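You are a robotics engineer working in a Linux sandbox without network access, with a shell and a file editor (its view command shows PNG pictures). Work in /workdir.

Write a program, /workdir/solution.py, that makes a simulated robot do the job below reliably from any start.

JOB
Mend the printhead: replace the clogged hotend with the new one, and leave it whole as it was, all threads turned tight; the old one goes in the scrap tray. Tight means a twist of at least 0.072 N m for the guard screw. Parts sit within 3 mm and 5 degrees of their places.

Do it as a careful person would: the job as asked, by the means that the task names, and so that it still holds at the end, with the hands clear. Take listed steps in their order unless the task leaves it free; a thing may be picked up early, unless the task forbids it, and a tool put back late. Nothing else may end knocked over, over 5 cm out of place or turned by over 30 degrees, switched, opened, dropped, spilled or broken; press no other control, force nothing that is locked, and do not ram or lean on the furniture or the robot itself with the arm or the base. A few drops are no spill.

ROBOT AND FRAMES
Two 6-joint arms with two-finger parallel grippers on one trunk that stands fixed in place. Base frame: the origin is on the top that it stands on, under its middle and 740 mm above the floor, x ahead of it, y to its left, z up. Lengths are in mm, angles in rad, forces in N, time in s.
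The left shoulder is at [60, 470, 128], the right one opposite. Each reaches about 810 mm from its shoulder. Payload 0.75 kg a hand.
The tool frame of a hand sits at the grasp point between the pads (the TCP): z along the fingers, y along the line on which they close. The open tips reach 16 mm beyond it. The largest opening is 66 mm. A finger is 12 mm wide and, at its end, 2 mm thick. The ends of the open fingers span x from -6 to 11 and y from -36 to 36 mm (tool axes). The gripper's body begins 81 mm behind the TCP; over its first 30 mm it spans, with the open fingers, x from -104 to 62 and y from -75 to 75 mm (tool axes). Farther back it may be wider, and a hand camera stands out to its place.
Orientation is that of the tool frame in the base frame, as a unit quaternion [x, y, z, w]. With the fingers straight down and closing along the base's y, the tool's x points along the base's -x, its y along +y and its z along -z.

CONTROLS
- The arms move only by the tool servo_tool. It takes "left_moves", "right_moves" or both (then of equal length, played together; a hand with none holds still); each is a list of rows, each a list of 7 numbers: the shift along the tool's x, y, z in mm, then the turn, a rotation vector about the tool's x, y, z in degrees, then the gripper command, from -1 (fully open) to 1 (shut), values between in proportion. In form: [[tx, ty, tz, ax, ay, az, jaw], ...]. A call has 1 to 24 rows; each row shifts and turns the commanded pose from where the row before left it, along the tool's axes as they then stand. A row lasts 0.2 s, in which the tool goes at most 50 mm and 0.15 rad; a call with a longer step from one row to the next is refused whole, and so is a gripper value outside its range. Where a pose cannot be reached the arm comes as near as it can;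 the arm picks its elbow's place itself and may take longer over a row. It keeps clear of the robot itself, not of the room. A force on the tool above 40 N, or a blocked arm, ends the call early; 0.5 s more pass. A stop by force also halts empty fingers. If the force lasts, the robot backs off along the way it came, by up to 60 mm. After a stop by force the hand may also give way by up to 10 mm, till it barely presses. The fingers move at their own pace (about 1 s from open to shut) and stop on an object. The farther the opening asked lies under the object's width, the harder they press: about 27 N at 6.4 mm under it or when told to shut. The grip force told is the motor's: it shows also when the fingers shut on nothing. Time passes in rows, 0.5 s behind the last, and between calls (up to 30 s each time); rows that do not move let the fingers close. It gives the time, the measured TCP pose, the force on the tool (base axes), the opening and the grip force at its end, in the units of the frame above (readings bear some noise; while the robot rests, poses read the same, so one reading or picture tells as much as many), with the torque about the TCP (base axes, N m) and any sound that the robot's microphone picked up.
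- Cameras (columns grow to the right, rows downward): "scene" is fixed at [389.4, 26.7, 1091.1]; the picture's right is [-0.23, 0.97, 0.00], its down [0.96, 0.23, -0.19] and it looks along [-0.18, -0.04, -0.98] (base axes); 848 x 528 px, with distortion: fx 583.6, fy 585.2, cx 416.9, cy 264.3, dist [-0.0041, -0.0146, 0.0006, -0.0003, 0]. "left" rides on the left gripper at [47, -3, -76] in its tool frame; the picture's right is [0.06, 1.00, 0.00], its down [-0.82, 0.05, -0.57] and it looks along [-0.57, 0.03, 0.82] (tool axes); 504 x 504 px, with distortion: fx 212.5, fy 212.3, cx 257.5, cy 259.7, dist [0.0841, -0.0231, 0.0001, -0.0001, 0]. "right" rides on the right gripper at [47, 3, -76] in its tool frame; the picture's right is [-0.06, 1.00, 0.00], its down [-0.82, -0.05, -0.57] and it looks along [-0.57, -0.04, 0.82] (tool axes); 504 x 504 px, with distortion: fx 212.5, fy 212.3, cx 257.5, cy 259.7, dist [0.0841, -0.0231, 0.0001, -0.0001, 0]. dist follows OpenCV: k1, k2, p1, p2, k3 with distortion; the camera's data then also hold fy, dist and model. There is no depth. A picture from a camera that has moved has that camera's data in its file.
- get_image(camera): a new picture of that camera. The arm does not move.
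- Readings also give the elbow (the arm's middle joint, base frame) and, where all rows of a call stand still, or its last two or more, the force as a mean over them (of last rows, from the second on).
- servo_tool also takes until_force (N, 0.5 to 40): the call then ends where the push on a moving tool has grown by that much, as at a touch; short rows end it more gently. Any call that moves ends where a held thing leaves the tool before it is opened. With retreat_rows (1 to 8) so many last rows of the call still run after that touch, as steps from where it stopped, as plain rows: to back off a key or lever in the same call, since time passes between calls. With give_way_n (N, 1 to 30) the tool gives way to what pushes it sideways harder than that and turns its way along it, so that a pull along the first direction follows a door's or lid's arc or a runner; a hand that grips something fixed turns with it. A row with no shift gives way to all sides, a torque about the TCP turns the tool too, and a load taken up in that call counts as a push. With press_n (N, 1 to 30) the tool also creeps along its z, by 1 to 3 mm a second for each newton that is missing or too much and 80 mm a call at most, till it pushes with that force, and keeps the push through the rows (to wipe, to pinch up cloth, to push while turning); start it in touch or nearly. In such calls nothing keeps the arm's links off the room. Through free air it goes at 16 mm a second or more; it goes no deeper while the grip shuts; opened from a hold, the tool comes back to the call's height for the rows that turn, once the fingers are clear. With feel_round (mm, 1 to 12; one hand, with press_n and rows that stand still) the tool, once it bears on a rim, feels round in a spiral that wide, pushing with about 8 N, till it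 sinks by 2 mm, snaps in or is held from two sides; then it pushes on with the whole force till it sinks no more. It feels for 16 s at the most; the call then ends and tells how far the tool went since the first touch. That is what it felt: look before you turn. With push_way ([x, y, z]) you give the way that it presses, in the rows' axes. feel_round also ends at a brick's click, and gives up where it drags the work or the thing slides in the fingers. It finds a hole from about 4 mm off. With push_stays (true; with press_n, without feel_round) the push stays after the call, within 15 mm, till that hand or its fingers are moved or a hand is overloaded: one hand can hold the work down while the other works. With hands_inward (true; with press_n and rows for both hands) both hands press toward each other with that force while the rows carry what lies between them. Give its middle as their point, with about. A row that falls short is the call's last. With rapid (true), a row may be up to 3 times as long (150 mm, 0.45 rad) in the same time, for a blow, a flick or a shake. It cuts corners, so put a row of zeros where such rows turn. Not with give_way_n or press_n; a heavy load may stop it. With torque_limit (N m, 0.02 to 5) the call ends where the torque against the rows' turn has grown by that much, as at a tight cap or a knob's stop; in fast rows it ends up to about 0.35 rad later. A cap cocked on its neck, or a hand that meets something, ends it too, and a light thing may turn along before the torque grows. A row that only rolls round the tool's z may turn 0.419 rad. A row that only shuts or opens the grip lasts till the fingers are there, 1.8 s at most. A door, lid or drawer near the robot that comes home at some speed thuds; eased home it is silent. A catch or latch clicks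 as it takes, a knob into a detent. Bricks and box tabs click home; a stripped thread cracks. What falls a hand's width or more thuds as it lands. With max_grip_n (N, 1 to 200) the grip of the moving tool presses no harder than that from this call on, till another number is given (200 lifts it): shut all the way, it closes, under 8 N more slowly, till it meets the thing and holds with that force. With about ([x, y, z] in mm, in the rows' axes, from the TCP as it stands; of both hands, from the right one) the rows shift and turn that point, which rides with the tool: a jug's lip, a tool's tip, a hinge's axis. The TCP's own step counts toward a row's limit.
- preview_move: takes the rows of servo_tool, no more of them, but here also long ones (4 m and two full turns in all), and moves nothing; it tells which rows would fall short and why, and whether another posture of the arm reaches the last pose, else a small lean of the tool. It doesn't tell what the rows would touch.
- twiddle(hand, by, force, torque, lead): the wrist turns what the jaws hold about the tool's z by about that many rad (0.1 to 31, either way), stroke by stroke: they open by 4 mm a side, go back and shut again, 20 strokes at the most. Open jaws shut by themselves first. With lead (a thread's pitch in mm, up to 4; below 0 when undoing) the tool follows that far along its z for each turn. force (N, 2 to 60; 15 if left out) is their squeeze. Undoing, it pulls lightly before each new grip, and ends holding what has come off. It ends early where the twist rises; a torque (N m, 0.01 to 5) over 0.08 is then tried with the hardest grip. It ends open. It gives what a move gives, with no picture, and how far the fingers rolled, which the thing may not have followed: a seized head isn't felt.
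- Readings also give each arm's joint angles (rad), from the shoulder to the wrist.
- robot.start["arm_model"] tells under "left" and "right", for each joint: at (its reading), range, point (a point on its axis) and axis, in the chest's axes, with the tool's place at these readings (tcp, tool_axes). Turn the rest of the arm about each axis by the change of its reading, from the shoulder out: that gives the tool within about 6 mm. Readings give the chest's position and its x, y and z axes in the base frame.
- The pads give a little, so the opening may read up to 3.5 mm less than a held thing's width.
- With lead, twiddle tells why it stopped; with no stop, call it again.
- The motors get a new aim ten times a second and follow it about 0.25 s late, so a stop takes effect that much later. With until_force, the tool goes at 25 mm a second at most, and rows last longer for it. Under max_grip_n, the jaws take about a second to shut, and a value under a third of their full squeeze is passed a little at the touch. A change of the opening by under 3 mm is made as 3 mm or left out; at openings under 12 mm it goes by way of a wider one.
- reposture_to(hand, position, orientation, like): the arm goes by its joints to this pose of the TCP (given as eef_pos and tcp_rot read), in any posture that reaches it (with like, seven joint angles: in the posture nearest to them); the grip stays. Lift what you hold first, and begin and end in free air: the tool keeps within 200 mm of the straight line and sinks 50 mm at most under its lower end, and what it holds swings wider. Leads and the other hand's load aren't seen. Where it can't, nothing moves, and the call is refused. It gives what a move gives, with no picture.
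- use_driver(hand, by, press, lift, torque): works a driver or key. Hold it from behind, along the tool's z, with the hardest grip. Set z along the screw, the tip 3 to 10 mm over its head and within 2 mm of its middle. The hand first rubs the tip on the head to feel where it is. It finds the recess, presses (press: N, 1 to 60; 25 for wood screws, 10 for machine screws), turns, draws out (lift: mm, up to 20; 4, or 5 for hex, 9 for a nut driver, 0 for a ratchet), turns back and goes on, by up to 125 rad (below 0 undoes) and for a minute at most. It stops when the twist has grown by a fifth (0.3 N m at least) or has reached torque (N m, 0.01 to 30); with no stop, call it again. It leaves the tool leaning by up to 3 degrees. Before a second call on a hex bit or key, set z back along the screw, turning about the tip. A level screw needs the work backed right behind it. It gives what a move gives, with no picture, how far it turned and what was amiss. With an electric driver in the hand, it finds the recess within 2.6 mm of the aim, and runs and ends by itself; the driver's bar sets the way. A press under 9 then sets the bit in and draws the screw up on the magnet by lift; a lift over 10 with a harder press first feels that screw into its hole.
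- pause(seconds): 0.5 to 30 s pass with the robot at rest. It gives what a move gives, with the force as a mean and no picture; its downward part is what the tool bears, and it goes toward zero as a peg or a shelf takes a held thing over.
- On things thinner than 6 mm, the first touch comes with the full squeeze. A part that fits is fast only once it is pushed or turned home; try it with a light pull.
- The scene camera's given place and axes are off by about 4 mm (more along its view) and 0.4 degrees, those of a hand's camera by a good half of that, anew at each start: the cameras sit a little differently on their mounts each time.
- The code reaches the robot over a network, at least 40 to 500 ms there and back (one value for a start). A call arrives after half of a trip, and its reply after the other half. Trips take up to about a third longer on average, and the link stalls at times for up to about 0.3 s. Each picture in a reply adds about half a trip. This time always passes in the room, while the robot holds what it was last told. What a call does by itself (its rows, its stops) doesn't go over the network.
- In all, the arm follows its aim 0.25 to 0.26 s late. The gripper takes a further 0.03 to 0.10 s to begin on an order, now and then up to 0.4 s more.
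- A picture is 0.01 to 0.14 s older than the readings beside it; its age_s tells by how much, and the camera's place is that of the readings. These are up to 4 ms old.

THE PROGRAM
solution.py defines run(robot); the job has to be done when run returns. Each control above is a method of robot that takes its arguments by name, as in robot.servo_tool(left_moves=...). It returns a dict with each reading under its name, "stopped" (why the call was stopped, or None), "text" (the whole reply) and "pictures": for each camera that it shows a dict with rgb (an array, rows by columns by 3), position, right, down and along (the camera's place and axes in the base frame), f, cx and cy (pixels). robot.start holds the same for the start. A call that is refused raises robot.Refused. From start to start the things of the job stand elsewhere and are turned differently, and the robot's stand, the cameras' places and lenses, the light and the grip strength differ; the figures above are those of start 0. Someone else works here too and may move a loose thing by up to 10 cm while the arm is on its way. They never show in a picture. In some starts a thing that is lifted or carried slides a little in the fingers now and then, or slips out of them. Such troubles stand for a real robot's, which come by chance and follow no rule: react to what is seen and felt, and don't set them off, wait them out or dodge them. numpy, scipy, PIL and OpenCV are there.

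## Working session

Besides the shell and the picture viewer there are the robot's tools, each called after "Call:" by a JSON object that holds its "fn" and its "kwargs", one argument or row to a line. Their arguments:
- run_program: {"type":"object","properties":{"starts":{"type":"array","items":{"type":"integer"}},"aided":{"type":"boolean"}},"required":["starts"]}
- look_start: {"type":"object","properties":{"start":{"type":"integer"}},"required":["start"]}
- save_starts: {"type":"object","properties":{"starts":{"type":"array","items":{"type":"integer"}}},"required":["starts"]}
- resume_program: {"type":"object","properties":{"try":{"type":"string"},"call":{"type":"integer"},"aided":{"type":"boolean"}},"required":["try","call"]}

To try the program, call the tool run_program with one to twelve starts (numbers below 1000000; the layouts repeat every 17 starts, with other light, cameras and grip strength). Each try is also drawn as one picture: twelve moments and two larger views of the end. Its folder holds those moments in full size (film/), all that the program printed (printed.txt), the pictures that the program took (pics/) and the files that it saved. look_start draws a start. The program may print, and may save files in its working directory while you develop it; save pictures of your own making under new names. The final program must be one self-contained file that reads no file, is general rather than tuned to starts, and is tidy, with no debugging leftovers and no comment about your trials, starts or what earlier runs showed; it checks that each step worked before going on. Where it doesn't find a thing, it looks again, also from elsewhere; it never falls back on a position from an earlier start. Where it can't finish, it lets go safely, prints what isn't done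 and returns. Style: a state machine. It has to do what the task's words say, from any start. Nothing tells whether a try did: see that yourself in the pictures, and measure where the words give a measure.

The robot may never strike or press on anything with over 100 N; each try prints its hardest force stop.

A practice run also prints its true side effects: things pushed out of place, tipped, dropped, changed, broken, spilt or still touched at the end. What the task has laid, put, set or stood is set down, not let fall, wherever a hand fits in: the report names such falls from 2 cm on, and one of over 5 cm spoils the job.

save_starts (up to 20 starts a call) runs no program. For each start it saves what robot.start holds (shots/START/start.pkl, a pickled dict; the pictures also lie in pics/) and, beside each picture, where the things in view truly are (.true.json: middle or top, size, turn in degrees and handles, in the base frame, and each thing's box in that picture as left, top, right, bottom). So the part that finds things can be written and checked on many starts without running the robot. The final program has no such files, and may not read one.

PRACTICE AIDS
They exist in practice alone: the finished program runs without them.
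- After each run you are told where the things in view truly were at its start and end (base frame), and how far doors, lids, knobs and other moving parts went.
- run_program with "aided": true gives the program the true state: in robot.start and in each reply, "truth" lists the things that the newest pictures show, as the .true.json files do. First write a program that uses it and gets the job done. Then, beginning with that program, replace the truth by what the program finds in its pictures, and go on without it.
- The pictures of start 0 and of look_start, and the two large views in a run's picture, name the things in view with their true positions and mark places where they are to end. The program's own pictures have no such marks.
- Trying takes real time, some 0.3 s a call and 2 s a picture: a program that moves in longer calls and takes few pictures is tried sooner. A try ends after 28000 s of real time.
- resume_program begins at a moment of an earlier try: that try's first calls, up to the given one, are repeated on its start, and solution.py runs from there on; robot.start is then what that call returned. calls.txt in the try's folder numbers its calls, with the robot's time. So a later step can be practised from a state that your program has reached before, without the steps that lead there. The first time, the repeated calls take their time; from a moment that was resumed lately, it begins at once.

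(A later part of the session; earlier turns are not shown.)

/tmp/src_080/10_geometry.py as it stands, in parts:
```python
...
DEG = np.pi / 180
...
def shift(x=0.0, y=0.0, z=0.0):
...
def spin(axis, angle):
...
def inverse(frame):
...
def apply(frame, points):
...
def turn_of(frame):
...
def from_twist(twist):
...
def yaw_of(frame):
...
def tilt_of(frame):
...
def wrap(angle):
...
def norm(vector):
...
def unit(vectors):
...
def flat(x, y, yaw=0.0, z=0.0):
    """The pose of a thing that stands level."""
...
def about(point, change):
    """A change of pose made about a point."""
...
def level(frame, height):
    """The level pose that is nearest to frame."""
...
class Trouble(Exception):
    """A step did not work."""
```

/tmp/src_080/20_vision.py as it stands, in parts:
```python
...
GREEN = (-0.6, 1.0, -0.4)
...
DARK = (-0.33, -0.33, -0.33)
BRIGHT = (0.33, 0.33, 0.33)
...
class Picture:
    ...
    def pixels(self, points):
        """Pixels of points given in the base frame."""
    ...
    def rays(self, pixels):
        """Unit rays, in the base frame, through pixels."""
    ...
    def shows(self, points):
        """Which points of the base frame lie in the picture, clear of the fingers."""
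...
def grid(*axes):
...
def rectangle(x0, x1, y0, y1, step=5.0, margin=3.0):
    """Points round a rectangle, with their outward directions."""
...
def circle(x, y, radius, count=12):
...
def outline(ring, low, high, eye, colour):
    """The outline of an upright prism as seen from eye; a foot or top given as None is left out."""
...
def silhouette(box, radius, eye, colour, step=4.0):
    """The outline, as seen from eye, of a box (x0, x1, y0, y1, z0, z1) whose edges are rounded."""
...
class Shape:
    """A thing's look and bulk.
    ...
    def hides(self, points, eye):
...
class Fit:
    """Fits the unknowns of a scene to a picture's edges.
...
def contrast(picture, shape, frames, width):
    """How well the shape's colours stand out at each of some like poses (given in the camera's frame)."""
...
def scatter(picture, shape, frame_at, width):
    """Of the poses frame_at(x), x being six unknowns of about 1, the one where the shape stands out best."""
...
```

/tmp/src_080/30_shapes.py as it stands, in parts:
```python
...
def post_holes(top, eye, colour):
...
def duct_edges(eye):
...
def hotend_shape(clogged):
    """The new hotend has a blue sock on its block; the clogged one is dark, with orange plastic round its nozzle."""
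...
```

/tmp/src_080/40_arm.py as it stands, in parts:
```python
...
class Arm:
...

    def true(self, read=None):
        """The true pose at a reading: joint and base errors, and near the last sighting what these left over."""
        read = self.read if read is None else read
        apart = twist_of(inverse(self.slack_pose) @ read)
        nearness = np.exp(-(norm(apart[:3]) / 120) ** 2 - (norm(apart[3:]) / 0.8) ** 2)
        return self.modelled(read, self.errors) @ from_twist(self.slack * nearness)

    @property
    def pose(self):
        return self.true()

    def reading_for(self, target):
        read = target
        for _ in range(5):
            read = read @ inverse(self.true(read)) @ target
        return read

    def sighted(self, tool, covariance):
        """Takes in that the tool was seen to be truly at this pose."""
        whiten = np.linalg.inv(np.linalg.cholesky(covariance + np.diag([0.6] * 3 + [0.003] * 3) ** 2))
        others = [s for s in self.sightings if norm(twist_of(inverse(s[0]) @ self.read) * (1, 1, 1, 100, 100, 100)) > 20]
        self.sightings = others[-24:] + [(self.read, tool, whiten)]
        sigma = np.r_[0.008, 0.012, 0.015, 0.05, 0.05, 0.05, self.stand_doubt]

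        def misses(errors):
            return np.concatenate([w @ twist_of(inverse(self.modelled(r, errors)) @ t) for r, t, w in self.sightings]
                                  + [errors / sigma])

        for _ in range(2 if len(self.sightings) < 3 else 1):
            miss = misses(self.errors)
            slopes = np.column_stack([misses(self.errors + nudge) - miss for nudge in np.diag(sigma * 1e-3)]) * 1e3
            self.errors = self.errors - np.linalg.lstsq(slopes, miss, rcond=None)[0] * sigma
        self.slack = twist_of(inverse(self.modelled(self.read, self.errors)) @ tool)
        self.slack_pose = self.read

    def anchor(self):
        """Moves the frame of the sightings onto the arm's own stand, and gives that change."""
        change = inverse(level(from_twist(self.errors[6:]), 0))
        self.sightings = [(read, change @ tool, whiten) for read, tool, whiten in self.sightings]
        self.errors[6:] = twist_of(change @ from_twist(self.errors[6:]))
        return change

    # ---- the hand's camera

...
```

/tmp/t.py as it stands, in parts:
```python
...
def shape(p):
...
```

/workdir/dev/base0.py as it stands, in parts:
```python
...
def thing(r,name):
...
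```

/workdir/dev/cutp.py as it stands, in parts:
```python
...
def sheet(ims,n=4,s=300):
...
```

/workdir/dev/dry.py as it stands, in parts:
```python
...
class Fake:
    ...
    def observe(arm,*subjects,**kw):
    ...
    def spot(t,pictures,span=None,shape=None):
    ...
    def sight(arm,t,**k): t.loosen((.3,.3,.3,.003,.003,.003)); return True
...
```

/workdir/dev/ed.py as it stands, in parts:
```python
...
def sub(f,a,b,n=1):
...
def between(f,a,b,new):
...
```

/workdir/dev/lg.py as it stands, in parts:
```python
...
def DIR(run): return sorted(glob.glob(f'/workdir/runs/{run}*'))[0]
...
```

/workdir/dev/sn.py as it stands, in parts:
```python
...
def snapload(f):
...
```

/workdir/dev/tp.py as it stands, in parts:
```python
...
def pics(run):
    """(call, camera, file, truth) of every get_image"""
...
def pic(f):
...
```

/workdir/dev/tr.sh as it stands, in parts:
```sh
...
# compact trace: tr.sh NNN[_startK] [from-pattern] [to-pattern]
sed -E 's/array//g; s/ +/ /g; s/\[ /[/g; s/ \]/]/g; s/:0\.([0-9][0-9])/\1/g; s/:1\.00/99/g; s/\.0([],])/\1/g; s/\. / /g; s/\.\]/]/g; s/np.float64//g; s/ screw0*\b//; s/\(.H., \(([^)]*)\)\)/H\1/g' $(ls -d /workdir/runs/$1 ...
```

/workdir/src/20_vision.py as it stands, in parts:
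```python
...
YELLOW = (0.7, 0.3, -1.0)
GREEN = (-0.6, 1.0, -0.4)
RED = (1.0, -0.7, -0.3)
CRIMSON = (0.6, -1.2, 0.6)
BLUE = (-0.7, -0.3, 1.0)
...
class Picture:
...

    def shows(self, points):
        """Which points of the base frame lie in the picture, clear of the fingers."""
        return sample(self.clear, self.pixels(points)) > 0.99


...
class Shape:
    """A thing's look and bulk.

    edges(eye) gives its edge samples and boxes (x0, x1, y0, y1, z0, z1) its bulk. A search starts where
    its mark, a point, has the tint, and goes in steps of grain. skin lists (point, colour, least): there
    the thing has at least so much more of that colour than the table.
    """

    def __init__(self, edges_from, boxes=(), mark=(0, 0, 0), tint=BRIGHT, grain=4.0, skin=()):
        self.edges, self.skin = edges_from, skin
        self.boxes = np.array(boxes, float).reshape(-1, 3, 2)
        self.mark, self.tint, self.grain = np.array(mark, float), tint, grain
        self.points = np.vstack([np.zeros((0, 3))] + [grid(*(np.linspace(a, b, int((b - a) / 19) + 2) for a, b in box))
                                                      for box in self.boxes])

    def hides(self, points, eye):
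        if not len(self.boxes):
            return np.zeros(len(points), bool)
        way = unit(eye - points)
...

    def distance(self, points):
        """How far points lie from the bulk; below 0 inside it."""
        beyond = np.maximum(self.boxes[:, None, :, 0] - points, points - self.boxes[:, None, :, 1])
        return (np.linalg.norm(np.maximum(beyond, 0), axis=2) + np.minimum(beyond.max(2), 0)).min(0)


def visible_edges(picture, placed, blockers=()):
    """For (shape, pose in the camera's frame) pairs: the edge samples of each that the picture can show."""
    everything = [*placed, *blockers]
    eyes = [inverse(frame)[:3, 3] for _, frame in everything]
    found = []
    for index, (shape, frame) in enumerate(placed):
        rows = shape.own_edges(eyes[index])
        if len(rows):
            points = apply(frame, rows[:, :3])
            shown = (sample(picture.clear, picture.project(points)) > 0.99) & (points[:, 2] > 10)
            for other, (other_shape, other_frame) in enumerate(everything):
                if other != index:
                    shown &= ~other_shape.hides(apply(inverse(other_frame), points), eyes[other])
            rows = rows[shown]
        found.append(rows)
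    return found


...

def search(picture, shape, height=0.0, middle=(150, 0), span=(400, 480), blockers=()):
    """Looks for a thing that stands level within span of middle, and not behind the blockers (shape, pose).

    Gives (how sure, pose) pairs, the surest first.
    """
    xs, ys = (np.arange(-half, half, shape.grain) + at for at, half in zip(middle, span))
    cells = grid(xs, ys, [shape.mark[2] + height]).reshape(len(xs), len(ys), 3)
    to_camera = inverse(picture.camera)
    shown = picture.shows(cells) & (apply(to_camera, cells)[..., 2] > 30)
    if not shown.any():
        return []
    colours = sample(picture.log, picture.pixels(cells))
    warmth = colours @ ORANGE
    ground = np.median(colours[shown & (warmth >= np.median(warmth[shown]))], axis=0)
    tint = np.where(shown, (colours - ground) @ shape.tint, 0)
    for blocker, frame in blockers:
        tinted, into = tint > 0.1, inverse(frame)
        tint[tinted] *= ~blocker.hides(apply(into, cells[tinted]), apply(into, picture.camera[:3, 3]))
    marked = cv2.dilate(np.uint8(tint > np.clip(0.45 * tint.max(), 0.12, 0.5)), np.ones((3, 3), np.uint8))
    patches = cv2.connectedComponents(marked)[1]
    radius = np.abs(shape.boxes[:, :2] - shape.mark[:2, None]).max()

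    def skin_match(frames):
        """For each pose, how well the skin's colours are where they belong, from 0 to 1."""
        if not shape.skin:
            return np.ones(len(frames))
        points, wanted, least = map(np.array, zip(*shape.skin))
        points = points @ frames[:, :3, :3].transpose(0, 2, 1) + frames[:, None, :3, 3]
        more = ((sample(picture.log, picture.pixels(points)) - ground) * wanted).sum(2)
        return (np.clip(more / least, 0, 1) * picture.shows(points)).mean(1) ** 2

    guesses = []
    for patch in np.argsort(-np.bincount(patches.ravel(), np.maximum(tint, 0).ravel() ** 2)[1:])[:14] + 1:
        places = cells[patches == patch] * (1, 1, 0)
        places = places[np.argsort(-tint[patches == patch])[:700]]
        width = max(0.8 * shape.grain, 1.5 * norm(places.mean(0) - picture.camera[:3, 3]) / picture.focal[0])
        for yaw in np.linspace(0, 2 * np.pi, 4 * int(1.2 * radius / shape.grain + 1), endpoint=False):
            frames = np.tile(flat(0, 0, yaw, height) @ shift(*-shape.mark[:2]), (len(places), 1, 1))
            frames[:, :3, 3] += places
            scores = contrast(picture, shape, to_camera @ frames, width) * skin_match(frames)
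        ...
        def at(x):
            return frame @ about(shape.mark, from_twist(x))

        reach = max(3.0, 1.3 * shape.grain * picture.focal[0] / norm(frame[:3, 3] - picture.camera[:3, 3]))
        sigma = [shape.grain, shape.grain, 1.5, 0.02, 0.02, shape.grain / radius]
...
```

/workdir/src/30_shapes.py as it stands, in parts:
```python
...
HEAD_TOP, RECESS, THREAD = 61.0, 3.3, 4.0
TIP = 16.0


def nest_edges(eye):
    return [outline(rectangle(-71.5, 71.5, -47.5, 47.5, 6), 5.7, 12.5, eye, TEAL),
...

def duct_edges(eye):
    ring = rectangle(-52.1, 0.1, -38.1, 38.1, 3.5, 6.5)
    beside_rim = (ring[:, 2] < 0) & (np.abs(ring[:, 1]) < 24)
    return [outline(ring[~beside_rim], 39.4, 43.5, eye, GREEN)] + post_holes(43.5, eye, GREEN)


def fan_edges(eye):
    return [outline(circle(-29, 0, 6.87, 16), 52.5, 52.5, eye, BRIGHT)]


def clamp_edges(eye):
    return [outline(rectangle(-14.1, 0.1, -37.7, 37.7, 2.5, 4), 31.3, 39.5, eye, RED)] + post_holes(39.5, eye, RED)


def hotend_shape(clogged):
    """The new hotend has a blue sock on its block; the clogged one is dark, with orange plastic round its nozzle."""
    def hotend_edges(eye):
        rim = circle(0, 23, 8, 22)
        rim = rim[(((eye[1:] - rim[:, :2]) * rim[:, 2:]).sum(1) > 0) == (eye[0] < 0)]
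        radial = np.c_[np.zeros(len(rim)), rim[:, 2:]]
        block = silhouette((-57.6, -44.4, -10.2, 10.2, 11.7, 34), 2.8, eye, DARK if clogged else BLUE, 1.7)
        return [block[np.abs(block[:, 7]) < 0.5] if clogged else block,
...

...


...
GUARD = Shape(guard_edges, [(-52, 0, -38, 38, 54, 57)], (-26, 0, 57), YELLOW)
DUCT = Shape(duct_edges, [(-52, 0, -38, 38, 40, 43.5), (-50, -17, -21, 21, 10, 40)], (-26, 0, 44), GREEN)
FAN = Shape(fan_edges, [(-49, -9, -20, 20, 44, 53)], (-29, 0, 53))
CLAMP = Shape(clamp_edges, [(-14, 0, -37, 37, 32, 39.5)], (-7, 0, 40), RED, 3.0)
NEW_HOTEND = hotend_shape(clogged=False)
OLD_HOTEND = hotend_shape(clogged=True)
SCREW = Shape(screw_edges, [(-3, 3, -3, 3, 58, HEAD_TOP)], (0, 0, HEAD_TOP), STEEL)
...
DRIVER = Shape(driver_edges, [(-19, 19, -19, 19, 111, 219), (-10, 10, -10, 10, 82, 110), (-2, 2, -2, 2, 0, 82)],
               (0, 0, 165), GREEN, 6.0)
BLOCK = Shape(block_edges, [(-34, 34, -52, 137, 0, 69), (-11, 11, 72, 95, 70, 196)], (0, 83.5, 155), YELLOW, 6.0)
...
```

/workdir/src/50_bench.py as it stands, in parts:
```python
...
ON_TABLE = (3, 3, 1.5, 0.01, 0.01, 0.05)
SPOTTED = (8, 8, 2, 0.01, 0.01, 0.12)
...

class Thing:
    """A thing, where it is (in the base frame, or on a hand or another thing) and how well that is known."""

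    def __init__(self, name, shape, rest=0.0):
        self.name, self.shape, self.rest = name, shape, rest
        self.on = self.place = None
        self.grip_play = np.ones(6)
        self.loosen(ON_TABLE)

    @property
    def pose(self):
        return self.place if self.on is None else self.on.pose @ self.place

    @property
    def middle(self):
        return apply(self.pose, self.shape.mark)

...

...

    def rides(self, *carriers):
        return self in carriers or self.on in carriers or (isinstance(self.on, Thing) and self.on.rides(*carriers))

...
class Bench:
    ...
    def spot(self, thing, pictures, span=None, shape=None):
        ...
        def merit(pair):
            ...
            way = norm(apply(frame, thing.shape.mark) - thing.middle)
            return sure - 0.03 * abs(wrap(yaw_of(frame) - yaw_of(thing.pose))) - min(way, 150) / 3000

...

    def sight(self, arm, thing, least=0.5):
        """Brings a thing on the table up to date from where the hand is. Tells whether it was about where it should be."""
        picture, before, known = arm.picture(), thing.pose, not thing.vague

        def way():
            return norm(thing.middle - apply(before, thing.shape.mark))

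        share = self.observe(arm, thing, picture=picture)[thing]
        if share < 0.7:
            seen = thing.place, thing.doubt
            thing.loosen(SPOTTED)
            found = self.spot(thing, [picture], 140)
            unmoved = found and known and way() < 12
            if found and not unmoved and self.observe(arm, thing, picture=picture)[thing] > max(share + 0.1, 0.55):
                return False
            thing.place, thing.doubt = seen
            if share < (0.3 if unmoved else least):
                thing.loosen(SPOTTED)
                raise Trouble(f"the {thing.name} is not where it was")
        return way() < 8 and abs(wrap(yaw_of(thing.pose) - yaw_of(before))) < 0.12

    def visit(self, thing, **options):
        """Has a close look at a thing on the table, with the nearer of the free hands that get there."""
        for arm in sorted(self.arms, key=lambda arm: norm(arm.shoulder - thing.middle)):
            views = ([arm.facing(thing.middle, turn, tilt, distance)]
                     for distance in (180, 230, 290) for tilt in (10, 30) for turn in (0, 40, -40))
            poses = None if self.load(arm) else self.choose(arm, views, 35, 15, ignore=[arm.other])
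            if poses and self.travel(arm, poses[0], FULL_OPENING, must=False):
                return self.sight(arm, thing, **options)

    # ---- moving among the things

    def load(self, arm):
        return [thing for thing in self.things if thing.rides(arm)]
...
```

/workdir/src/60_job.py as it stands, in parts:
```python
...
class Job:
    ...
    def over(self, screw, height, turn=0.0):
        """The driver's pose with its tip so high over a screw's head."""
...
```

```bash
cd /workdir; cat >> dev/tp.py <<'E'
def shots(run):
    fs,L=pics(run); return [(n,cam,f,T or []) for f,(n,cam,T) in zip(fs[3:],L)]
def T_(T,name): return [t for t in T if t['name']==name and 'centre' in t]
E
cat > /tmp/a.py <<'E'
from tp import *
import cutp
def solid(boxes,colour):
    bulk=Shape(None,boxes)
    def outer(eye):
        rows=np.vstack([silhouette(b,0.3,eye,colour,3) for b in boxes]); beside=rows[:,:3]+1.2*rows[:,3:6]
        return [rows[~bulk.hides(beside+150*unit(beside-eye),eye)]]
    return Shape(outer,(),(-26,0,29))
def boxes(d): return [(-52,0,-38,38,39.4+d[5],43.5),(-50+d[0],-17+d[1],18+d[2],21+d[3],10+d[4],40),(-50+d[0],-17+d[1],-21-d[3],-18-d[2],10+d[4],40),(-51.5,-6.5,-22.5,22.5,43,48)]
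views=[]
for run,lie,cond in (('080_start26',spin(Y,62*DEG),lambda t:t['tilt']==62),('080_start20',spin(X,180*DEG),lambda t:t['tilt']==167)):
    c=[]
    for n,cam,f,T in shots(run):
        for t in T_(T,'fan duct'):
            p=pic(f); ctr=np.array([t['centre']],float)
            if cond(t) and p.shows(ctr)[0]: c.append((norm(ctr-p.camera[:3,3])/p.focal[0],n,cam,f,t))
    c.sort(key=lambda x:x[0]); print([(round(x[0],2),x[1],x[2]) for x in c[:14]])
    views+= [(x,lie) for x in c[:12:3]]
ims=[]
for (res,n,cam,f,t),lie in views:
    p=pic(f); S=solid(boxes(np.zeros(6)),GREEN); S.grain=4; best=[]
    for yaw in range(0,360,30):
        F=flat(*t['centre'][:2],yaw*DEG,t['centre'][2])@lie@shift(26,0,-29); root=np.diag([8,8,4,.15,.15,.15])
        fr=lambda x:inverse(p.camera)@F@about(S.mark,from_twist(root@x)); x=scatter(p,S,fr,8); best.append((contrast(p,S,[fr(x)],1.5)[0],p.camera@fr(x)))
    sc,F=max(best,key=lambda b:b[0])
    fit=Fit(p,lambda x:[(S,inverse(p.camera)@F@about(S.mark,from_twist(x)))],[4,4,4,.1,.1,.1],(5,3,2,1.5)); F=F@about(S.mark,from_twist(fit.x))
    print(n,cam,round(sc,2),fit.share.round(2),round(tilt_of(F)/DEG))
    c=p.pixels(apply(F,S.mark[None]))[0]; r=int(55/res); box=(int(c[0]-r),int(c[1]-r),int(c[0]+r),int(c[1]+r))
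    ims.append(over(p,[(S,F)],box,max(1,round(300/2/r))).resize((300,300)))
cutp.sheet(ims)
E
PYTHONPATH=$PYTHONPATH:/workdir/dev python3 /tmp/a.py | sed 's/np.float64//g'
```

```text
[((0.75), 632, 'left'), ((0.75), 532, 'left'), ((0.75), 582, 'left'), ((0.75), 696, 'left'), ((0.75), 646, 'left'), ((0.88), 482, 'left'), ((1.07), 439, 'left'), ((1.07), 436, 'left'), ((1.08), 361, 'left'), ((1.08), 364, 'left'), ((1.09), 367, 'left'), ((1.1), 355, 'left'), ((1.13), 432, 'left'), ((1.15), 444, 'left')]
[((0.72), 406, 'right'), ((0.75), 686, 'right'), ((0.76), 412, 'right'), ((0.77), 802, 'right'), ((0.78), 380, 'right'), ((0.79), 403, 'right'), ((0.8), 387, 'right'), ((0.81), 344, 'left'), ((0.82), 377, 'right'), ((0.86), 374, 'right'), ((0.88), 265, 'right'), ((0.89), 341, 'left'), ((0.91), 276, 'right'), ((0.94), 279, 'right')]
632 left 0.36 [0.62] 62
696 left 0.36 [0.63] 62
439 left 0.13 [0.26] 56
364 left 0.08 [0.28] 57
406 right 0.19 [0.45] 28
802 right 0.23 [0.68] 18
387 right 0.01 [0.] 4
374 right 0.17 [0.44] 40
```

View /tmp/v.png

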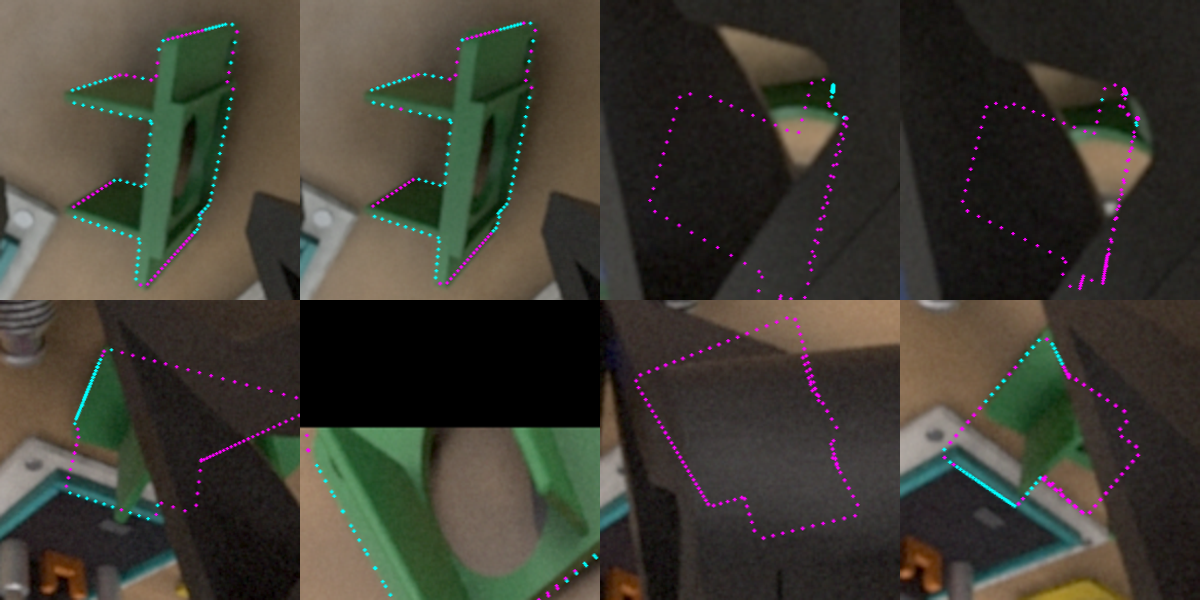

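```bash
cd /workdir; cat > /tmp/a.py <<'E'
from tp import *
import cutp
def solid(boxes,colour):
    bulk=Shape(None,boxes)
    def outer(eye):
        rows=np.vstack([silhouette(b,0.3,eye,colour,3) for b in boxes]); beside=rows[:,:3]+1.2*rows[:,3:6]
        return [rows[~bulk.hides(beside+150*unit(beside-eye),eye)]]
    return Shape(outer,(),(-26,0,29))
def boxes(d): return [(-52,0,-38,38,39.6,43.5),(d[0],d[1],d[2],d[3],10,40),(d[0],d[1],-d[3],-d[2],10,40),(-51.5,-6.5,-22.5,22.5,43,47.7)]
V=[]
for run,lie,cond in (('080_start26',spin(Y,62*DEG),lambda t:t['tilt']==62),('080_start20',spin(X,180*DEG),lambda t:t['tilt']==167)):
    seen=[]
    P=[(snapload(f),None) for f in glob.glob(DIR(run)+'/o_*.pkl')]+[(pic(f),T) for n,cam,f,T in shots(run) if cam=='scene']
    for p,T in P:
        for t in T_(T or p.truth or [],'fan duct'):
            c=np.array([t['centre']],float); e=p.camera[:3,3]
            if cond(t) and norm(c-e)/p.focal[0]<1.9 and p.shows(c+grid((-28,28),(-28,28),(-15,20))).all() and all(norm(e-s)>40 for s in seen): seen.append(e); V.append((p,t,lie))
print(len(V)); d0=np.array([-49,-16,18,21.]); S=solid(boxes(d0),GREEN); W=[]
for p,t,lie in V:
    best=[]
    for yaw in range(0,360,30):
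        F=flat(*t['centre'][:2],yaw*DEG,t['centre'][2])@lie@shift(26,0,-29); root=np.diag([8,8,4,.15,.15,.15])
        fr=lambda x:inverse(p.camera)@F@about(S.mark,from_twist(root@x)); x=scatter(p,S,fr,8); best.append((contrast(p,S,[fr(x)],1.5)[0],p.camera@fr(x)))
    sc,F=max(best,key=lambda b:b[0])
    if sc>.27: W.append((p,F))
def score(d):
    S=solid(boxes(d),GREEN); out=[]
    for p,F in W:
        fit=Fit(p,lambda x:[(S,inverse(p.camera)@F@about(S.mark,from_twist(x)))],[4,4,4,.1,.1,.1],(5,3,2,1.5)); out.append(fit.share[0])
    return np.array(out)
d=d0; s=score(d); print(len(W),s.round(2))
for step in (2,1,1,.5):
    for k in range(4):
        for sg in (1,-1):
            e=d+np.eye(4)[k]*sg*step; t=score(e)
            if t.mean()>s.mean(): d,s=e,t; break
    print(d,s.round(2))
E
time PYTHONPATH=$PYTHONPATH:/workdir/dev python3 /tmp/a.py | sed 's/np.float64//g'; cat /tmp/dry.txt | cut -c1-150 | tail -22
```

```text
2
2 [0.62 0.75]
[-47. -14.  16.  19.] [0.77 0.91]
[-47. -15.  16.  20.] [0.91 0.8 ]
[-46. -16.  16.  20.] [0.89 0.91]
[-46. -16.  16.  20.] [0.89 0.91]
0 0 ok 273 528s 4cpu ho:clo[210. -31.] ho:new[177. -19.]
1 0 ok 279 547s 4cpu ho:clo[135.   0.] ho:new[149. -17.]
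2 0 ok 275 520s 4cpu ho:clo[180. -60.] ho:new[179. -38.]
3 0 ok 265 529s 5cpu ho:clo[119.   0.]
4 0 ok 279 563s 7cpu ho:clo[300. -75.] ho:new[185.  36.]
5 0 ok 274 525s 4cpu ho:clo[240. -60.] ho:new[178. -59.]
6 0 ok 277 537s 5cpu ho:clo[270.  30.] ho:new[258. -37.]
7 0 ok 263 505s 4cpu ho:clo[225. -60.]
8 0 ok 260 517s 4cpu ho:clo[135.  -0.]
9 0 ok 264 512s 9cpu ho:clo[-30. 165.]
10 0 ok 262 497s 6cpu ho:clo[330.  45.]
11 0 ok 264 526s 5cpu ho:clo[270.   0.]
12 0 ok 274 527s 4cpu ho:clo[195.  -0.] ho:new[174.   8.]
real	0m8.372s
user	0m6.390s
sys	0m1.865s
```

```bash
cd /workdir; tail -6 /tmp/dry.txt | cut -c1-150; grep -n "\.rest\b\|\.width\|\.opening\b" src/[56]0*.py | cut -c1-170 | grep -v "arm.opening" ; grep -n "rays\|on_level\|\.spread\|\.share\b" src/*.py | cut -c1-120; sed -n 1,60p dev/dry.py | cut -c1-200
```

```text
15 0 ok 262 507s 4cpu ho:clo[315.  -0.]
16 0 ok 263 511s 4cpu ho:clo[135.   0.]

real	1m20.900s
user	1m20.502s
sys	0m0.115s
src/50_bench.py:20:        self.name, self.shape, self.rest = name, shape, rest
src/50_bench.py:212:            found += search(picture, shape or thing.shape, thing.rest, blockers=blockers, **region)
src/50_bench.py:225:            frame = level(max(found, key=merit)[1], thing.rest)
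src/60_job.py:30:        self.width, self.opening, self.meets, self.guided, self.catch = width, opening, meets, guided, catch
src/60_job.py:65:        self.driver.width = DRIVER_WIDTH
src/60_job.py:284:        poses = self.bench.choose(arm, options, 16, least, ignore=ignore, opening=part.opening, table=False, laden=False)
src/60_job.py:290:        opening = part.opening + 18 * (seated and part in (self.old, self.new))
src/60_job.py:313:                part.place[2, 3] = max(part.place[2, 3], part.rest - 1.5)
src/60_job.py:317:            if abs(arm.grip(0) - part.width) < 2.5:
src/60_job.py:427:        arm.grip(part.opening)
src/60_job.py:450:        fingers = np.array([(0, side * (part.opening / 2 + 8), TIP) for side in (1, -1)])
src/60_job.py:459:                    frame = flat(*cell, yaw, part.rest) @ shift(-part.grasps[0][0, 3])
src/60_job.py:466:        poses = self.bench.choose(arm, options(), 26, 8, opening=part.opening, table=False)
src/60_job.py:496:            frames = (self.tray.pose @ flat(x, y, yaw * DEG, 4 + old.rest) @ shift(32)
src/60_job.py:500:            poses = bench.choose(far, options, opening=old.opening, ignore=[self.tray], table=False)
src/60_job.py:722:        if abs(far.grip(0) - driver.width) > 3:
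src/60_job.py:928:                    thing.put(level(thing.pose, thing.rest), doubt=SPOTTED)
src/20_vision.py:59:    def rays(self, pixels):
src/20_vision.py:60:        """Unit rays, in the base frame, through pixels."""
src/20_vision.py:65:    def on_level(self, pixels, height):
src/20_vision.py:66:        """Where the rays through pixels meet a level plane."""
src/20_vision.py:67:        rays = self.rays(pixels)
src/20_vision.py:68:        return self.camera[:3, 3] + rays * ((height - self.camera[2, 3]) / np.minimum(rays[:, 2:], -
src/20_vision.py:228:        self.share = self.hits / np.maximum(self.shown, 1)
src/20_vision.py:229:        self.spread = np.sqrt(np.diag(self.covariance))
src/40_arm.py:188:        if fit.share[0] > 0.8:
src/40_arm.py:190:        return fit.share[0] > 0.8
"""dry run of the planner: perfect arms, truth instead of pictures. usage: dry.py layout [seed] [-v]"""
import sys,time; sys.path.insert(0,'/workdir/dev')
from lg import *
from lay import layout
import json, traceback
def truth_of(k):
    L=layout(k); out={}
    def F(t,c,z=0): return flat(t['centre'][0],t['centre'][1],(t['yaw']+90)*DEG,z)@shift(-c[0],-c[1])
    out['printhead']=F(L['printhead carriage'],(0,0))
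    out['new hotend']=F(L['new hotend'],(-32,0),-12)
    c=L['printhead carriage']['centre']
    t=L.get('scrap tray',dict(centre=(c[0]-120,c[1]-345),yaw=-90)); out['scrap tray']=flat(*t['centre'][:2],(t['yaw']+90)*DEG)
    e=L['electric cross screwdr']; b=L.get('tool block'); y=((b or e)['yaw']+90)*DEG
    out['tool block']=flat(*b['centre'][:2],y)@shift(0,-42.5) if b else flat(*e['centre'][:2],y)
    out['electric driver']=flat(*out['tool block'][:2,3],(e['yaw']+90)*DEG,6)
    t=L.get('leaflet')
    if t: out['leaflet']=flat(*t['centre'][:2],(t['yaw']+90)*DEG)@shift(-96.5)
    else: out['leaflet']=CK('066_start0',431)['things']['leaflet']['place']
    return out
class Fake:
    class Refused(Exception): pass
    def __init__(s,k):
        s.start=pickle.load(open(f'/workdir/shots/{k}/start.pkl','rb')); s.n=0; s.clock=0; s.state={k:v for k,v in s.start.items() if k.startswith(('left','right'))}
    def pause(s,**kw): return dict(s.state,stopped=None)
    def reposture_to(s,**kw): return dict(s.state,stopped=None)
    def servo_tool(s,**kw):
        s.n+=1
        for arm in s.job.arms:
            rows=kw.get(arm.side+'_moves')
            if rows:
                c=arm.command
                for m in rows: c=c@pose(m[:3],np.array(m[3:6])*DEG)
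                s.clock+=0.2*len(rows)+0.7
                q=arm.joints(c)
                if (q<arm.limits[:,0]).any() or (q>arm.limits[:,1]).any(): s.notes.append(f'limit {arm.side} {q.round(2)} in {s.where}')
                s.state[arm.side+'_eef_pos']=c[:3,3]; s.state[arm.side+'_joint angles']=np.insert(q,2,0)
                op=(1-rows[-1][6])*33
                if op<1: op=s.width.get(arm.side,0) if not s.job.bench.load(arm) else [t for t in s.job.bench.things if t.on is arm][0].width
                s.state[arm.side+'_opening']=op
        return dict(s.state,stopped=None,heard='click')
def dry(k,seed=0,verbose=False,moves=None,stop=None):
    rng=np.random.default_rng(seed); TR=truth_of(k)
    if seed:
        ch=flat(*rng.normal(0,6,2),rng.normal(0,.01)); TR={n:None if f is None else ch@f for n,f in TR.items()}
        TR['electric driver']=TR['electric driver']@spin(Z,rng.normal(0,.05))
    r=Fake(k); job=Job(r); r.job=job; r.width={}; r.notes=[]; r.where=''; b=job.bench; r.TR=TR
    if moves: moves(TR,rng)
    for a in job.arms:
        a.lag[:]=0; a.lag[:,1]=1e-9; a.learn_lag=lambda way:None; a.bend=lambda q,weight=None:0*q; a.picture=lambda blank=True:None; a.calibrate_camera=lambda:True; a.anchor=lambda:np.eye(4)
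    b.scene_picture=lambda:None
    def observe(arm,*subjects,**kw):
        arm.sightings=[0,0,0]; arm.sighted=None
        for t in subjects: t.loosen((.3,.3,.3,.003,.003,.003))
        return {t:1. for t in b.things}
    b.observe=observe
    def spot(t,pictures,span=None,shape=None):
        if t.place is None and TR[t.name] is not None: t.put(TR[t.name],doubt=SPOTTED)
        return True
    b.spot=spot; b.find=lambda t,**k:spot(t,None)
    def sight(arm,t,**k): t.loosen((.3,.3,.3,.003,.003,.003)); return True
```

```bash
cd /workdir; cat > /tmp/e.py <<'E'
from ed import *
# ---- vision
sub('20','''GREEN = (-0.6, 1.0, -0.4)
''','''GREEN = (-0.6, 1.0, -0.4)
NOT_RED, NOT_BLUE = (-1.0, 1.0, 0.0), (0.0, 1.0, -1.0)
''')
between('20','    def rays(self, pixels):','    def shows(self','')
sub('20','''        self.spread = np.sqrt(np.diag(self.covariance))
''','')
sub('20','''    its mark, a point, has the tint, and goes in steps of grain. skin lists (point, colour, least): there
    the thing has at least so much more of that colour than the table.
    """

    def __init__(self, edges_from, boxes=(), mark=(0, 0, 0), tint=BRIGHT, grain=4.0, skin=()):
        self.edges, self.skin = edges_from, skin
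''','''    its mark, a point, has the tint or lies in a gap of it no wider than hollow, and goes in steps of grain.
    skin lists (point, colour, least): there the thing has at least so much more of that colour than the table.
    """

    def __init__(self, edges_from, boxes=(), mark=(0, 0, 0), tint=BRIGHT, grain=4.0, skin=(), hollow=0):
        self.edges, self.skin, self.hollow = edges_from, skin, hollow
''')
sub('20','''    def distance(self, points):''','''    def resting(self, turn):
        """The pose in which the shape, turned so, touches the table, with its mark over the origin."""
        return shift(*-apply(turn, self.mark)[:2], -apply(turn, self.points)[:, 2].min()) @ turn

    def distance(self, points):''')
sub('20','''def visible_edges(picture''','''def joint_silhouette(boxes, eye, colour):
    """The outline, as seen from eye, of several boxes of one colour taken together."""
    rows = np.vstack([silhouette(box, 0.3, eye, colour, 3) for box in boxes])
    beside = rows[:, :3] + 1.2 * rows[:, 3:6]
    return rows[~Shape(None, boxes).hides(beside + 150 * unit(beside - eye), eye)]


def visible_edges(picture''')
sub('20','''def search(picture, shape, height=0.0, middle=(150, 0), span=(400, 480), blockers=()):
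    """Looks for a thing that stands level within span of middle, and not behind the blockers (shape, pose).

    Gives (how sure, pose) pairs, the surest first.
    """
    xs, ys = (np.arange(-half, half, shape.grain) + at for at, half in zip(middle, span))
    cells = grid(xs, ys, [shape.mark[2] + height]).reshape(len(xs), len(ys), 3)''',
'''def search(picture, shape, lie, middle=(150, 0), span=(400, 480), blockers=()):
    """Looks for a thing on the table within span of middle, and not behind the blockers (shape, pose).

    lie is its pose but for its place and yaw. Gives (how sure, pose) pairs, the surest first.
    """
    xs, ys = (np.arange(-half, half, shape.grain) + at for at, half in zip(middle, span))
    cells = grid(xs, ys, apply(lie, shape.mark)[2:]).reshape(len(xs), len(ys), 3)''')
sub('20','''    patches = cv2.connectedComponents(marked)[1]
    radius = np.abs(shape.boxes[:, :2] - shape.mark[:2, None]).max()
''','''    marked = cv2.morphologyEx(marked, cv2.MORPH_CLOSE, np.ones([int(shape.hollow / shape.grain) | 1] * 2, np.uint8))
    patches = cv2.connectedComponents(marked)[1]
    radius = np.abs(apply(lie, shape.points) - apply(lie, shape.mark))[:, :2].max()
''')
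sub('20','''            frames = np.tile(flat(0, 0, yaw, height) @ shift(*-shape.mark[:2]), (len(places), 1, 1))''',
'''            frames = np.tile(spin(Z, yaw) @ shift(*-apply(lie, shape.mark)[:2]) @ lie, (len(places), 1, 1))''')
sub('20','''            return frame @ about(shape.mark, from_twist(x))

        reach = max(3.0''','''            return about(apply(frame, shape.mark), from_twist(x)) @ frame

        reach = max(3.0''')
# ---- shapes
sub('30','''TIP = 16.0
''','''TIP = 16.0
DUCT_BOXES = [(-52, 0, -38, 38, 39.6, 43.5), (-46, -16, 16, 20, 10, 40), (-46, -16, -20, -16, 10, 40)]
DUCT_RIM, FAN_BOX = (-51.5, -6.5, -22.5, 22.5, 43.5, 47.7), (-49, -9, -20, 20, 44, 54)
''')
between('30','def duct_edges(eye):','def clamp_edges','''def duct_edges(eye):
    all_round = joint_silhouette([*DUCT_BOXES, DUCT_RIM], eye, GREEN)
    if unit(eye - (-26, 0, 43))[2] < 0.35:
        return [all_round]
    ring = rectangle(-52.1, 0.1, -38.1, 38.1, 3.5, 6.5)
    beside_rim = (ring[:, 2] < 0) & (np.abs(ring[:, 1]) < 24)
    return [outline(ring[~beside_rim], 39.4, 43.5, eye, GREEN), all_round[all_round[:, 2] < 37], *post_holes(43.5, eye, GREEN)]


def hub_edges(eye):
    return [outline(circle(-29, 0, 6.87, 16), 52.5, 52.5, eye, BRIGHT)] if eye[2] > 60 else []


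def fan_edges(eye):
    return [silhouette(FAN_BOX, 0.3, eye, DARK), *hub_edges(eye)]


''')
sub('30','''def hotend_shape(clogged):
    """The new hotend has a blue sock on its block; the clogged one is dark, with orange plastic round its nozzle."""
''','''def hotend_shape(clogged, wide=10.2, high=11.15):
    """The new hotend has a blue sock on its block; the clogged one is dark, with orange plastic round its nozzle."""
''')
sub('30','(-57.6, -44.4, -10.2, 10.2, 11.7, 34)','(-57.6, -44.4, -wide, wide, 22.85 - high, 22.85 + high)')
sub('30','''DUCT = Shape(duct_edges, [(-52, 0, -38, 38, 40, 43.5), (-50, -17, -21, 21, 10, 40)], (-26, 0, 44), GREEN)
FAN = Shape(fan_edges, [(-49, -9, -20, 20, 44, 53)], (-29, 0, 53))
''','''DUCT = Shape(duct_edges, DUCT_BOXES, (-26, 0, 42), GREEN, 4.0,
             [(point, colour, least) for point in grid((-44, -30, -18), (-32, 32), [41.5])
              for colour, least in ((NOT_RED, 0.5), (NOT_BLUE, 0.1))], hollow=44)
FAN_HUB = Shape(hub_edges, [(-49, -9, -20, 20, 44, 53)], (-29, 0, 53))
FAN = Shape(fan_edges, [FAN_BOX], (-29, 0, 49), DARK, 3.0,
            [(point, DARK, 0.4) for point in grid((-45, -13), (-16, 16), [49])], hollow=21)
''')
sub('30','''OLD_HOTEND = ''','''ROLLED_HOTEND = hotend_shape(clogged=False, wide=11.15, high=10.2)
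OLD_HOTEND = ''')
sub('30','''               (0, 0, 165), GREEN, 6.0)''','''               (0, 0, 165), GREEN, 6.0, hollow=30)''')
# ---- bench
between('50','class Thing:','    @property\n    def pose','''class Thing:
    """A thing, where it is (in the base frame, or on a hand or another thing) and how well that is known.

    lies are its poses at rest on the table but for place and yaw, the upright one first. guises are
    (shape, change of pose) pairs that differ too little to be told apart from afar.
    """

    def __init__(self, name, shape, rest=0.0):
        self.name, self.shape = name, shape
        self.lies, self.guises = [shift(*-shape.mark[:2], rest)], []
        self.on = self.place = None
        self.fallen = self.unproven = False
        self.grip_play = np.ones(6)
        self.loosen(ON_TABLE)

''')
between('50','    @property\n    def vague','    def rides(','''    @property
    def vague(self):
        """Whether the thing has not been seen from close by where it now is."""
        return self.place is None or self.doubt[0, 0] > 5 ** 2

    @property
    def toppled(self):
        return self.on is None and self.place is not None and self.place[2, 2] < 0.8

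    def grounded(self, frame):
        """The pose at rest on the table that is nearest to frame."""
        lie = max(self.lies, key=lambda lie: lie[2, :3] @ frame[2, :3])
        return level(frame @ inverse(lie), 0) @ lie

    def put(self, frame, on=None, doubt=ON_TABLE):
        self.on, self.place = on, frame if on is None else inverse(on.pose) @ frame
        self.loosen(doubt)

    def loosen(self, doubt):
        """Sets how far the pose may be off, along and about the thing's axes; alike for all if it is toppled."""
        doubt = np.repeat(np.reshape(doubt, (2, 3)).max(1), 3) if self.toppled else doubt
        self.doubt = np.diag(np.square(doubt, dtype=float))

    def widen(self, doubt):
        known = self.doubt
        self.loosen(doubt)
        self.doubt += known

''')
sub('50','''            found += search(picture, shape or thing.shape, thing.rest, blockers=blockers, **region)
''','''            for lie in thing.lies if thing.fallen else thing.lies[:1]:
                found += search(picture, shape or thing.shape, lie, blockers=blockers, **region)
''')
sub('50','''            return sure - 0.03 * abs(wrap(yaw_of(frame) - yaw_of(thing.pose))) - min(way, 150) / 3000''',
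'''            return sure - 0.03 * norm(turn_of(inverse(thing.pose) @ frame)) - min(way, 150) / 3000''')
sub('50','''            frame = level(max(found, key=merit)[1], thing.rest)
            if thing.vague or norm(apply(frame, thing.shape.mark) - thing.middle) > 25:
                thing.put(frame, doubt=SPOTTED)
''','''            frame = thing.grounded(max(found, key=merit)[1])
            if thing.vague or norm(apply(frame, thing.shape.mark) - thing.middle) > 25:
                thing.put(frame, doubt=SPOTTED)
                thing.unproven = bool(thing.guises)
''')
between('50','    def sight(self','    def visit(','''    def sight(self, arm, thing, least=0.5):
        """Brings a thing on the table up to date from where the hand is. Tells whether it was about where it should be."""
        picture, before, known = arm.picture(), thing.pose, not thing.vague

        def way():
            return norm(thing.middle - apply(before, thing.shape.mark))

        share = self.observe(arm, thing, picture=picture)[thing]
        if share < 0.7:
            seen = thing.place, thing.doubt
            thing.loosen(SPOTTED)
            found = self.spot(thing, [picture], 140)
            unmoved = found and known and way() < 12
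            if not found or unmoved or self.observe(arm, thing, picture=picture)[thing] < max(share + 0.1, 0.55):
                thing.place, thing.doubt = seen
                if share < (0.3 if unmoved else least):
                    thing.loosen(SPOTTED)
                    raise Trouble(f"the {thing.name} is not where it was")
        if thing.unproven and norm(picture.camera[:3, 3] - thing.middle) < 165:
            self.tell_apart(arm, thing, picture)
        return way() < 8 and norm(turn_of(inverse(before) @ thing.pose)) < 0.12

    def tell_apart(self, arm, thing, picture):
        """Gives a thing that of its guises which fits a picture best, together with what it carries."""
        start, fits = thing.place, []
        for thing.shape, change in thing.guises:
            thing.put(start @ change)
            shares = self.observe(arm, thing, picture=picture)
            fits.append((sum(share for other, share in shares.items() if other.rides(thing)), thing.shape, thing.place, thing.doubt))
        _, thing.shape, thing.place, thing.doubt = max(fits, key=lambda fit: fit[0])
        thing.unproven = False

''')
E
PYTHONPATH=$PYTHONPATH:/workdir/dev python3 /tmp/e.py; sed -n '/^def tilt_of/,/^def wrap/p' src/10_geometry.py; sed -n '/^class Arm/,/def forward/p' src/40_arm.py; sed -n '60,$p' dev/dry.py | cut -c1-220
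```

```text
def tilt_of(frame):
    return np.arccos(min(1.0, abs(frame[2, 2])))


def wrap(angle):
class Arm:
    """One arm: its kinematics, what its readings are off by, and moves to true poses."""

    def __init__(self, robot, side):
        self.robot, self.side = robot, side
        model = robot.start["arm_model"][side]
        self.shoulder = np.array(model["point"][1]) + robot.start["chest position"]
        self.sense = np.sign(model["axis"][0][2])
        self.limits = np.delete(model["range"], 2, 0)
        self.note(robot.start)
        self.command = self.read.copy()
        self.jaw = jaw_for(self.opening)
        self.mount = inverse(self.read) @ Picture(robot.start["pictures"][side]).camera
        self.other = None
        self.errors = np.zeros(12)
        self.stand_doubt = np.array([4, 4, 2, 0.003, 0.003, 0.003])
        self.sightings = []
        self.slack = np.zeros(6)
        self.slack_pose = self.read
        self.weight = 0.0
        self.lag = np.c_[JOINT_SAG, JOINT_PLAY]
        self.way, self.trim = np.zeros(6), np.zeros(3)
        self.lag_doubt = np.tile(np.diag([0.004, 0.002]) ** 2, (6, 1, 1))

    # ---- kinematics

    def links(self, q):
        """The elbow's and the wrist's place and the tool's pose at joint angles q."""
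        base = spin(Z, self.sense * q[0])[:3, :3]
        elbow = self.shoulder + base @ [np.sin(q[1] + ELBOW_OFFSET), 0, np.cos(q[1] + ELBOW_OFFSET)] * UPPER_ARM
        forearm = base @ spin(Y, q[1] + q[2])[:3, :3]
        wrist = elbow + forearm[:, 2] * FOREARM
        turn = forearm @ (spin(Z, self.sense * q[3]) @ spin(Y, q[4]) @ spin(Z, self.sense * q[5]))[:3, :3]
        return elbow, wrist, pose(wrist + turn[:, 2] * HAND, turn)

    def forward(self, q):
    def sight(arm,t,**k): t.loosen((.3,.3,.3,.003,.003,.003)); return True
    b.sight=sight
    job.check_hold=lambda *a:None; job.carriage_lifted=lambda *a:False
    def lower(part): job.near.move(job.carriage.pose@inverse(part.place)); return 0
    job.lower=lower; job.run_driver=lambda w:True; job.set_bit=lambda *a:True
    def read_bar(p): job.bar=(1,False) if job.bar is None else (1,not job.bar[1]) if r.where=='set_bar' else job.bar
    job.read_bar=read_bar
    def inspect(f=job.inspect_guard):
        states=[s.state for s in job.screws]; f()
        for s,st in zip(job.screws,states): s.stands(0 if st=='tight' else THREAD,st)
    job.inspect_guard=inspect
    job.land_guard=lambda:lower(job.guard)
    class P:
        log=np.zeros((9,9,3),np.float32)
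        def pixels(s,p): return np.zeros((len(p),2))
    for a in job.arms: a.picture=lambda blank=True:P()
    def map_room():
        for arm in job.arms: b.travel(arm,b.perch(arm),FULL_OPENING)
        R=Room.__new__(Room); xs,ys=(np.arange(lo,hi,R.STEP) for lo,hi in zip(R.CORNER,(500,480))); cells=grid(xs,ys,[1.0]); bare=(cells[:,0]>-100)&(np.abs(cells[:,1])<400)
        for sh,f in [(MAST,np.eye(4))]+[(t.shape,t.pose) for t in b.things if t.on is None]:
            bx=sh.boxes[sh.boxes[:,2,0]+f[2,3]<100]; p=apply(inverse(f),cells)[:,:2]
            bare&=~((p[None]>bx[:,None,:2,0]-6)&(p[None]<bx[:,None,:2,1]+6)).all(2).any(0)
        for a in job.arms: bare&=np.linalg.norm(cells[:,:2]-a.shoulder[:2],axis=1)>110
        R.map=cv2.distanceTransform(np.uint8(np.pad(bare.reshape(len(xs),len(ys))[1:-1,1:-1],1)),cv2.DIST_L2,5)*R.STEP; job.room=R
    job.map_room=map_room
    for name in ('take','take_driver','set_bar','turn_screw','stow_driver','hand_over','park','place_in_tray','install'):
        def w(f=getattr(job,name),name=name):
            def g(*a,**k):
                old=r.where; r.where=name
                if name=='take': r.width[a[0].side]=a[1].width
                if name=='take_driver': r.width[job.far.side]=DRIVER_WIDTH
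                
                if verbose: print(' >',name,*[getattr(x,'name',getattr(x,'side','')) for x in a])
                try: return f(*a,**k)
                finally:
                    r.where=old
                    if name=='hand_over': r.notes.append('ho:'+a[0].name[:3]+str(a[0].middle[:2].round()))
            return g
        setattr(job,name,w())
    state='survey'; count=0
    try:
        while state!='done' and state!=stop:
            if verbose: print(state)
            state=getattr(job,state)(); count+=1
            if count>30: raise Trouble('loop')
        res='ok'
    except Trouble as t:
        tb=traceback.extract_tb(sys.exc_info()[2]); res=f'FAIL {state}: {t} '+'>'.join(f.name for f in tb if f.name not in('g','dry'))
    return job,r,res
if __name__=='__main__':
    ks=eval(sys.argv[1]); ks=[ks] if isinstance(ks,int) else ks; seeds=eval(sys.argv[2]) if len(sys.argv)>2 else [0]
    for k in ks:
        for seed in seeds:
            t=time.time(); job,r,res=dry(k,seed,'-v' in sys.argv); print(k,seed,res,r.n,'%.0fs %.0fcpu'%(r.clock,time.time()-t),*r.notes[:5],flush=True)
```

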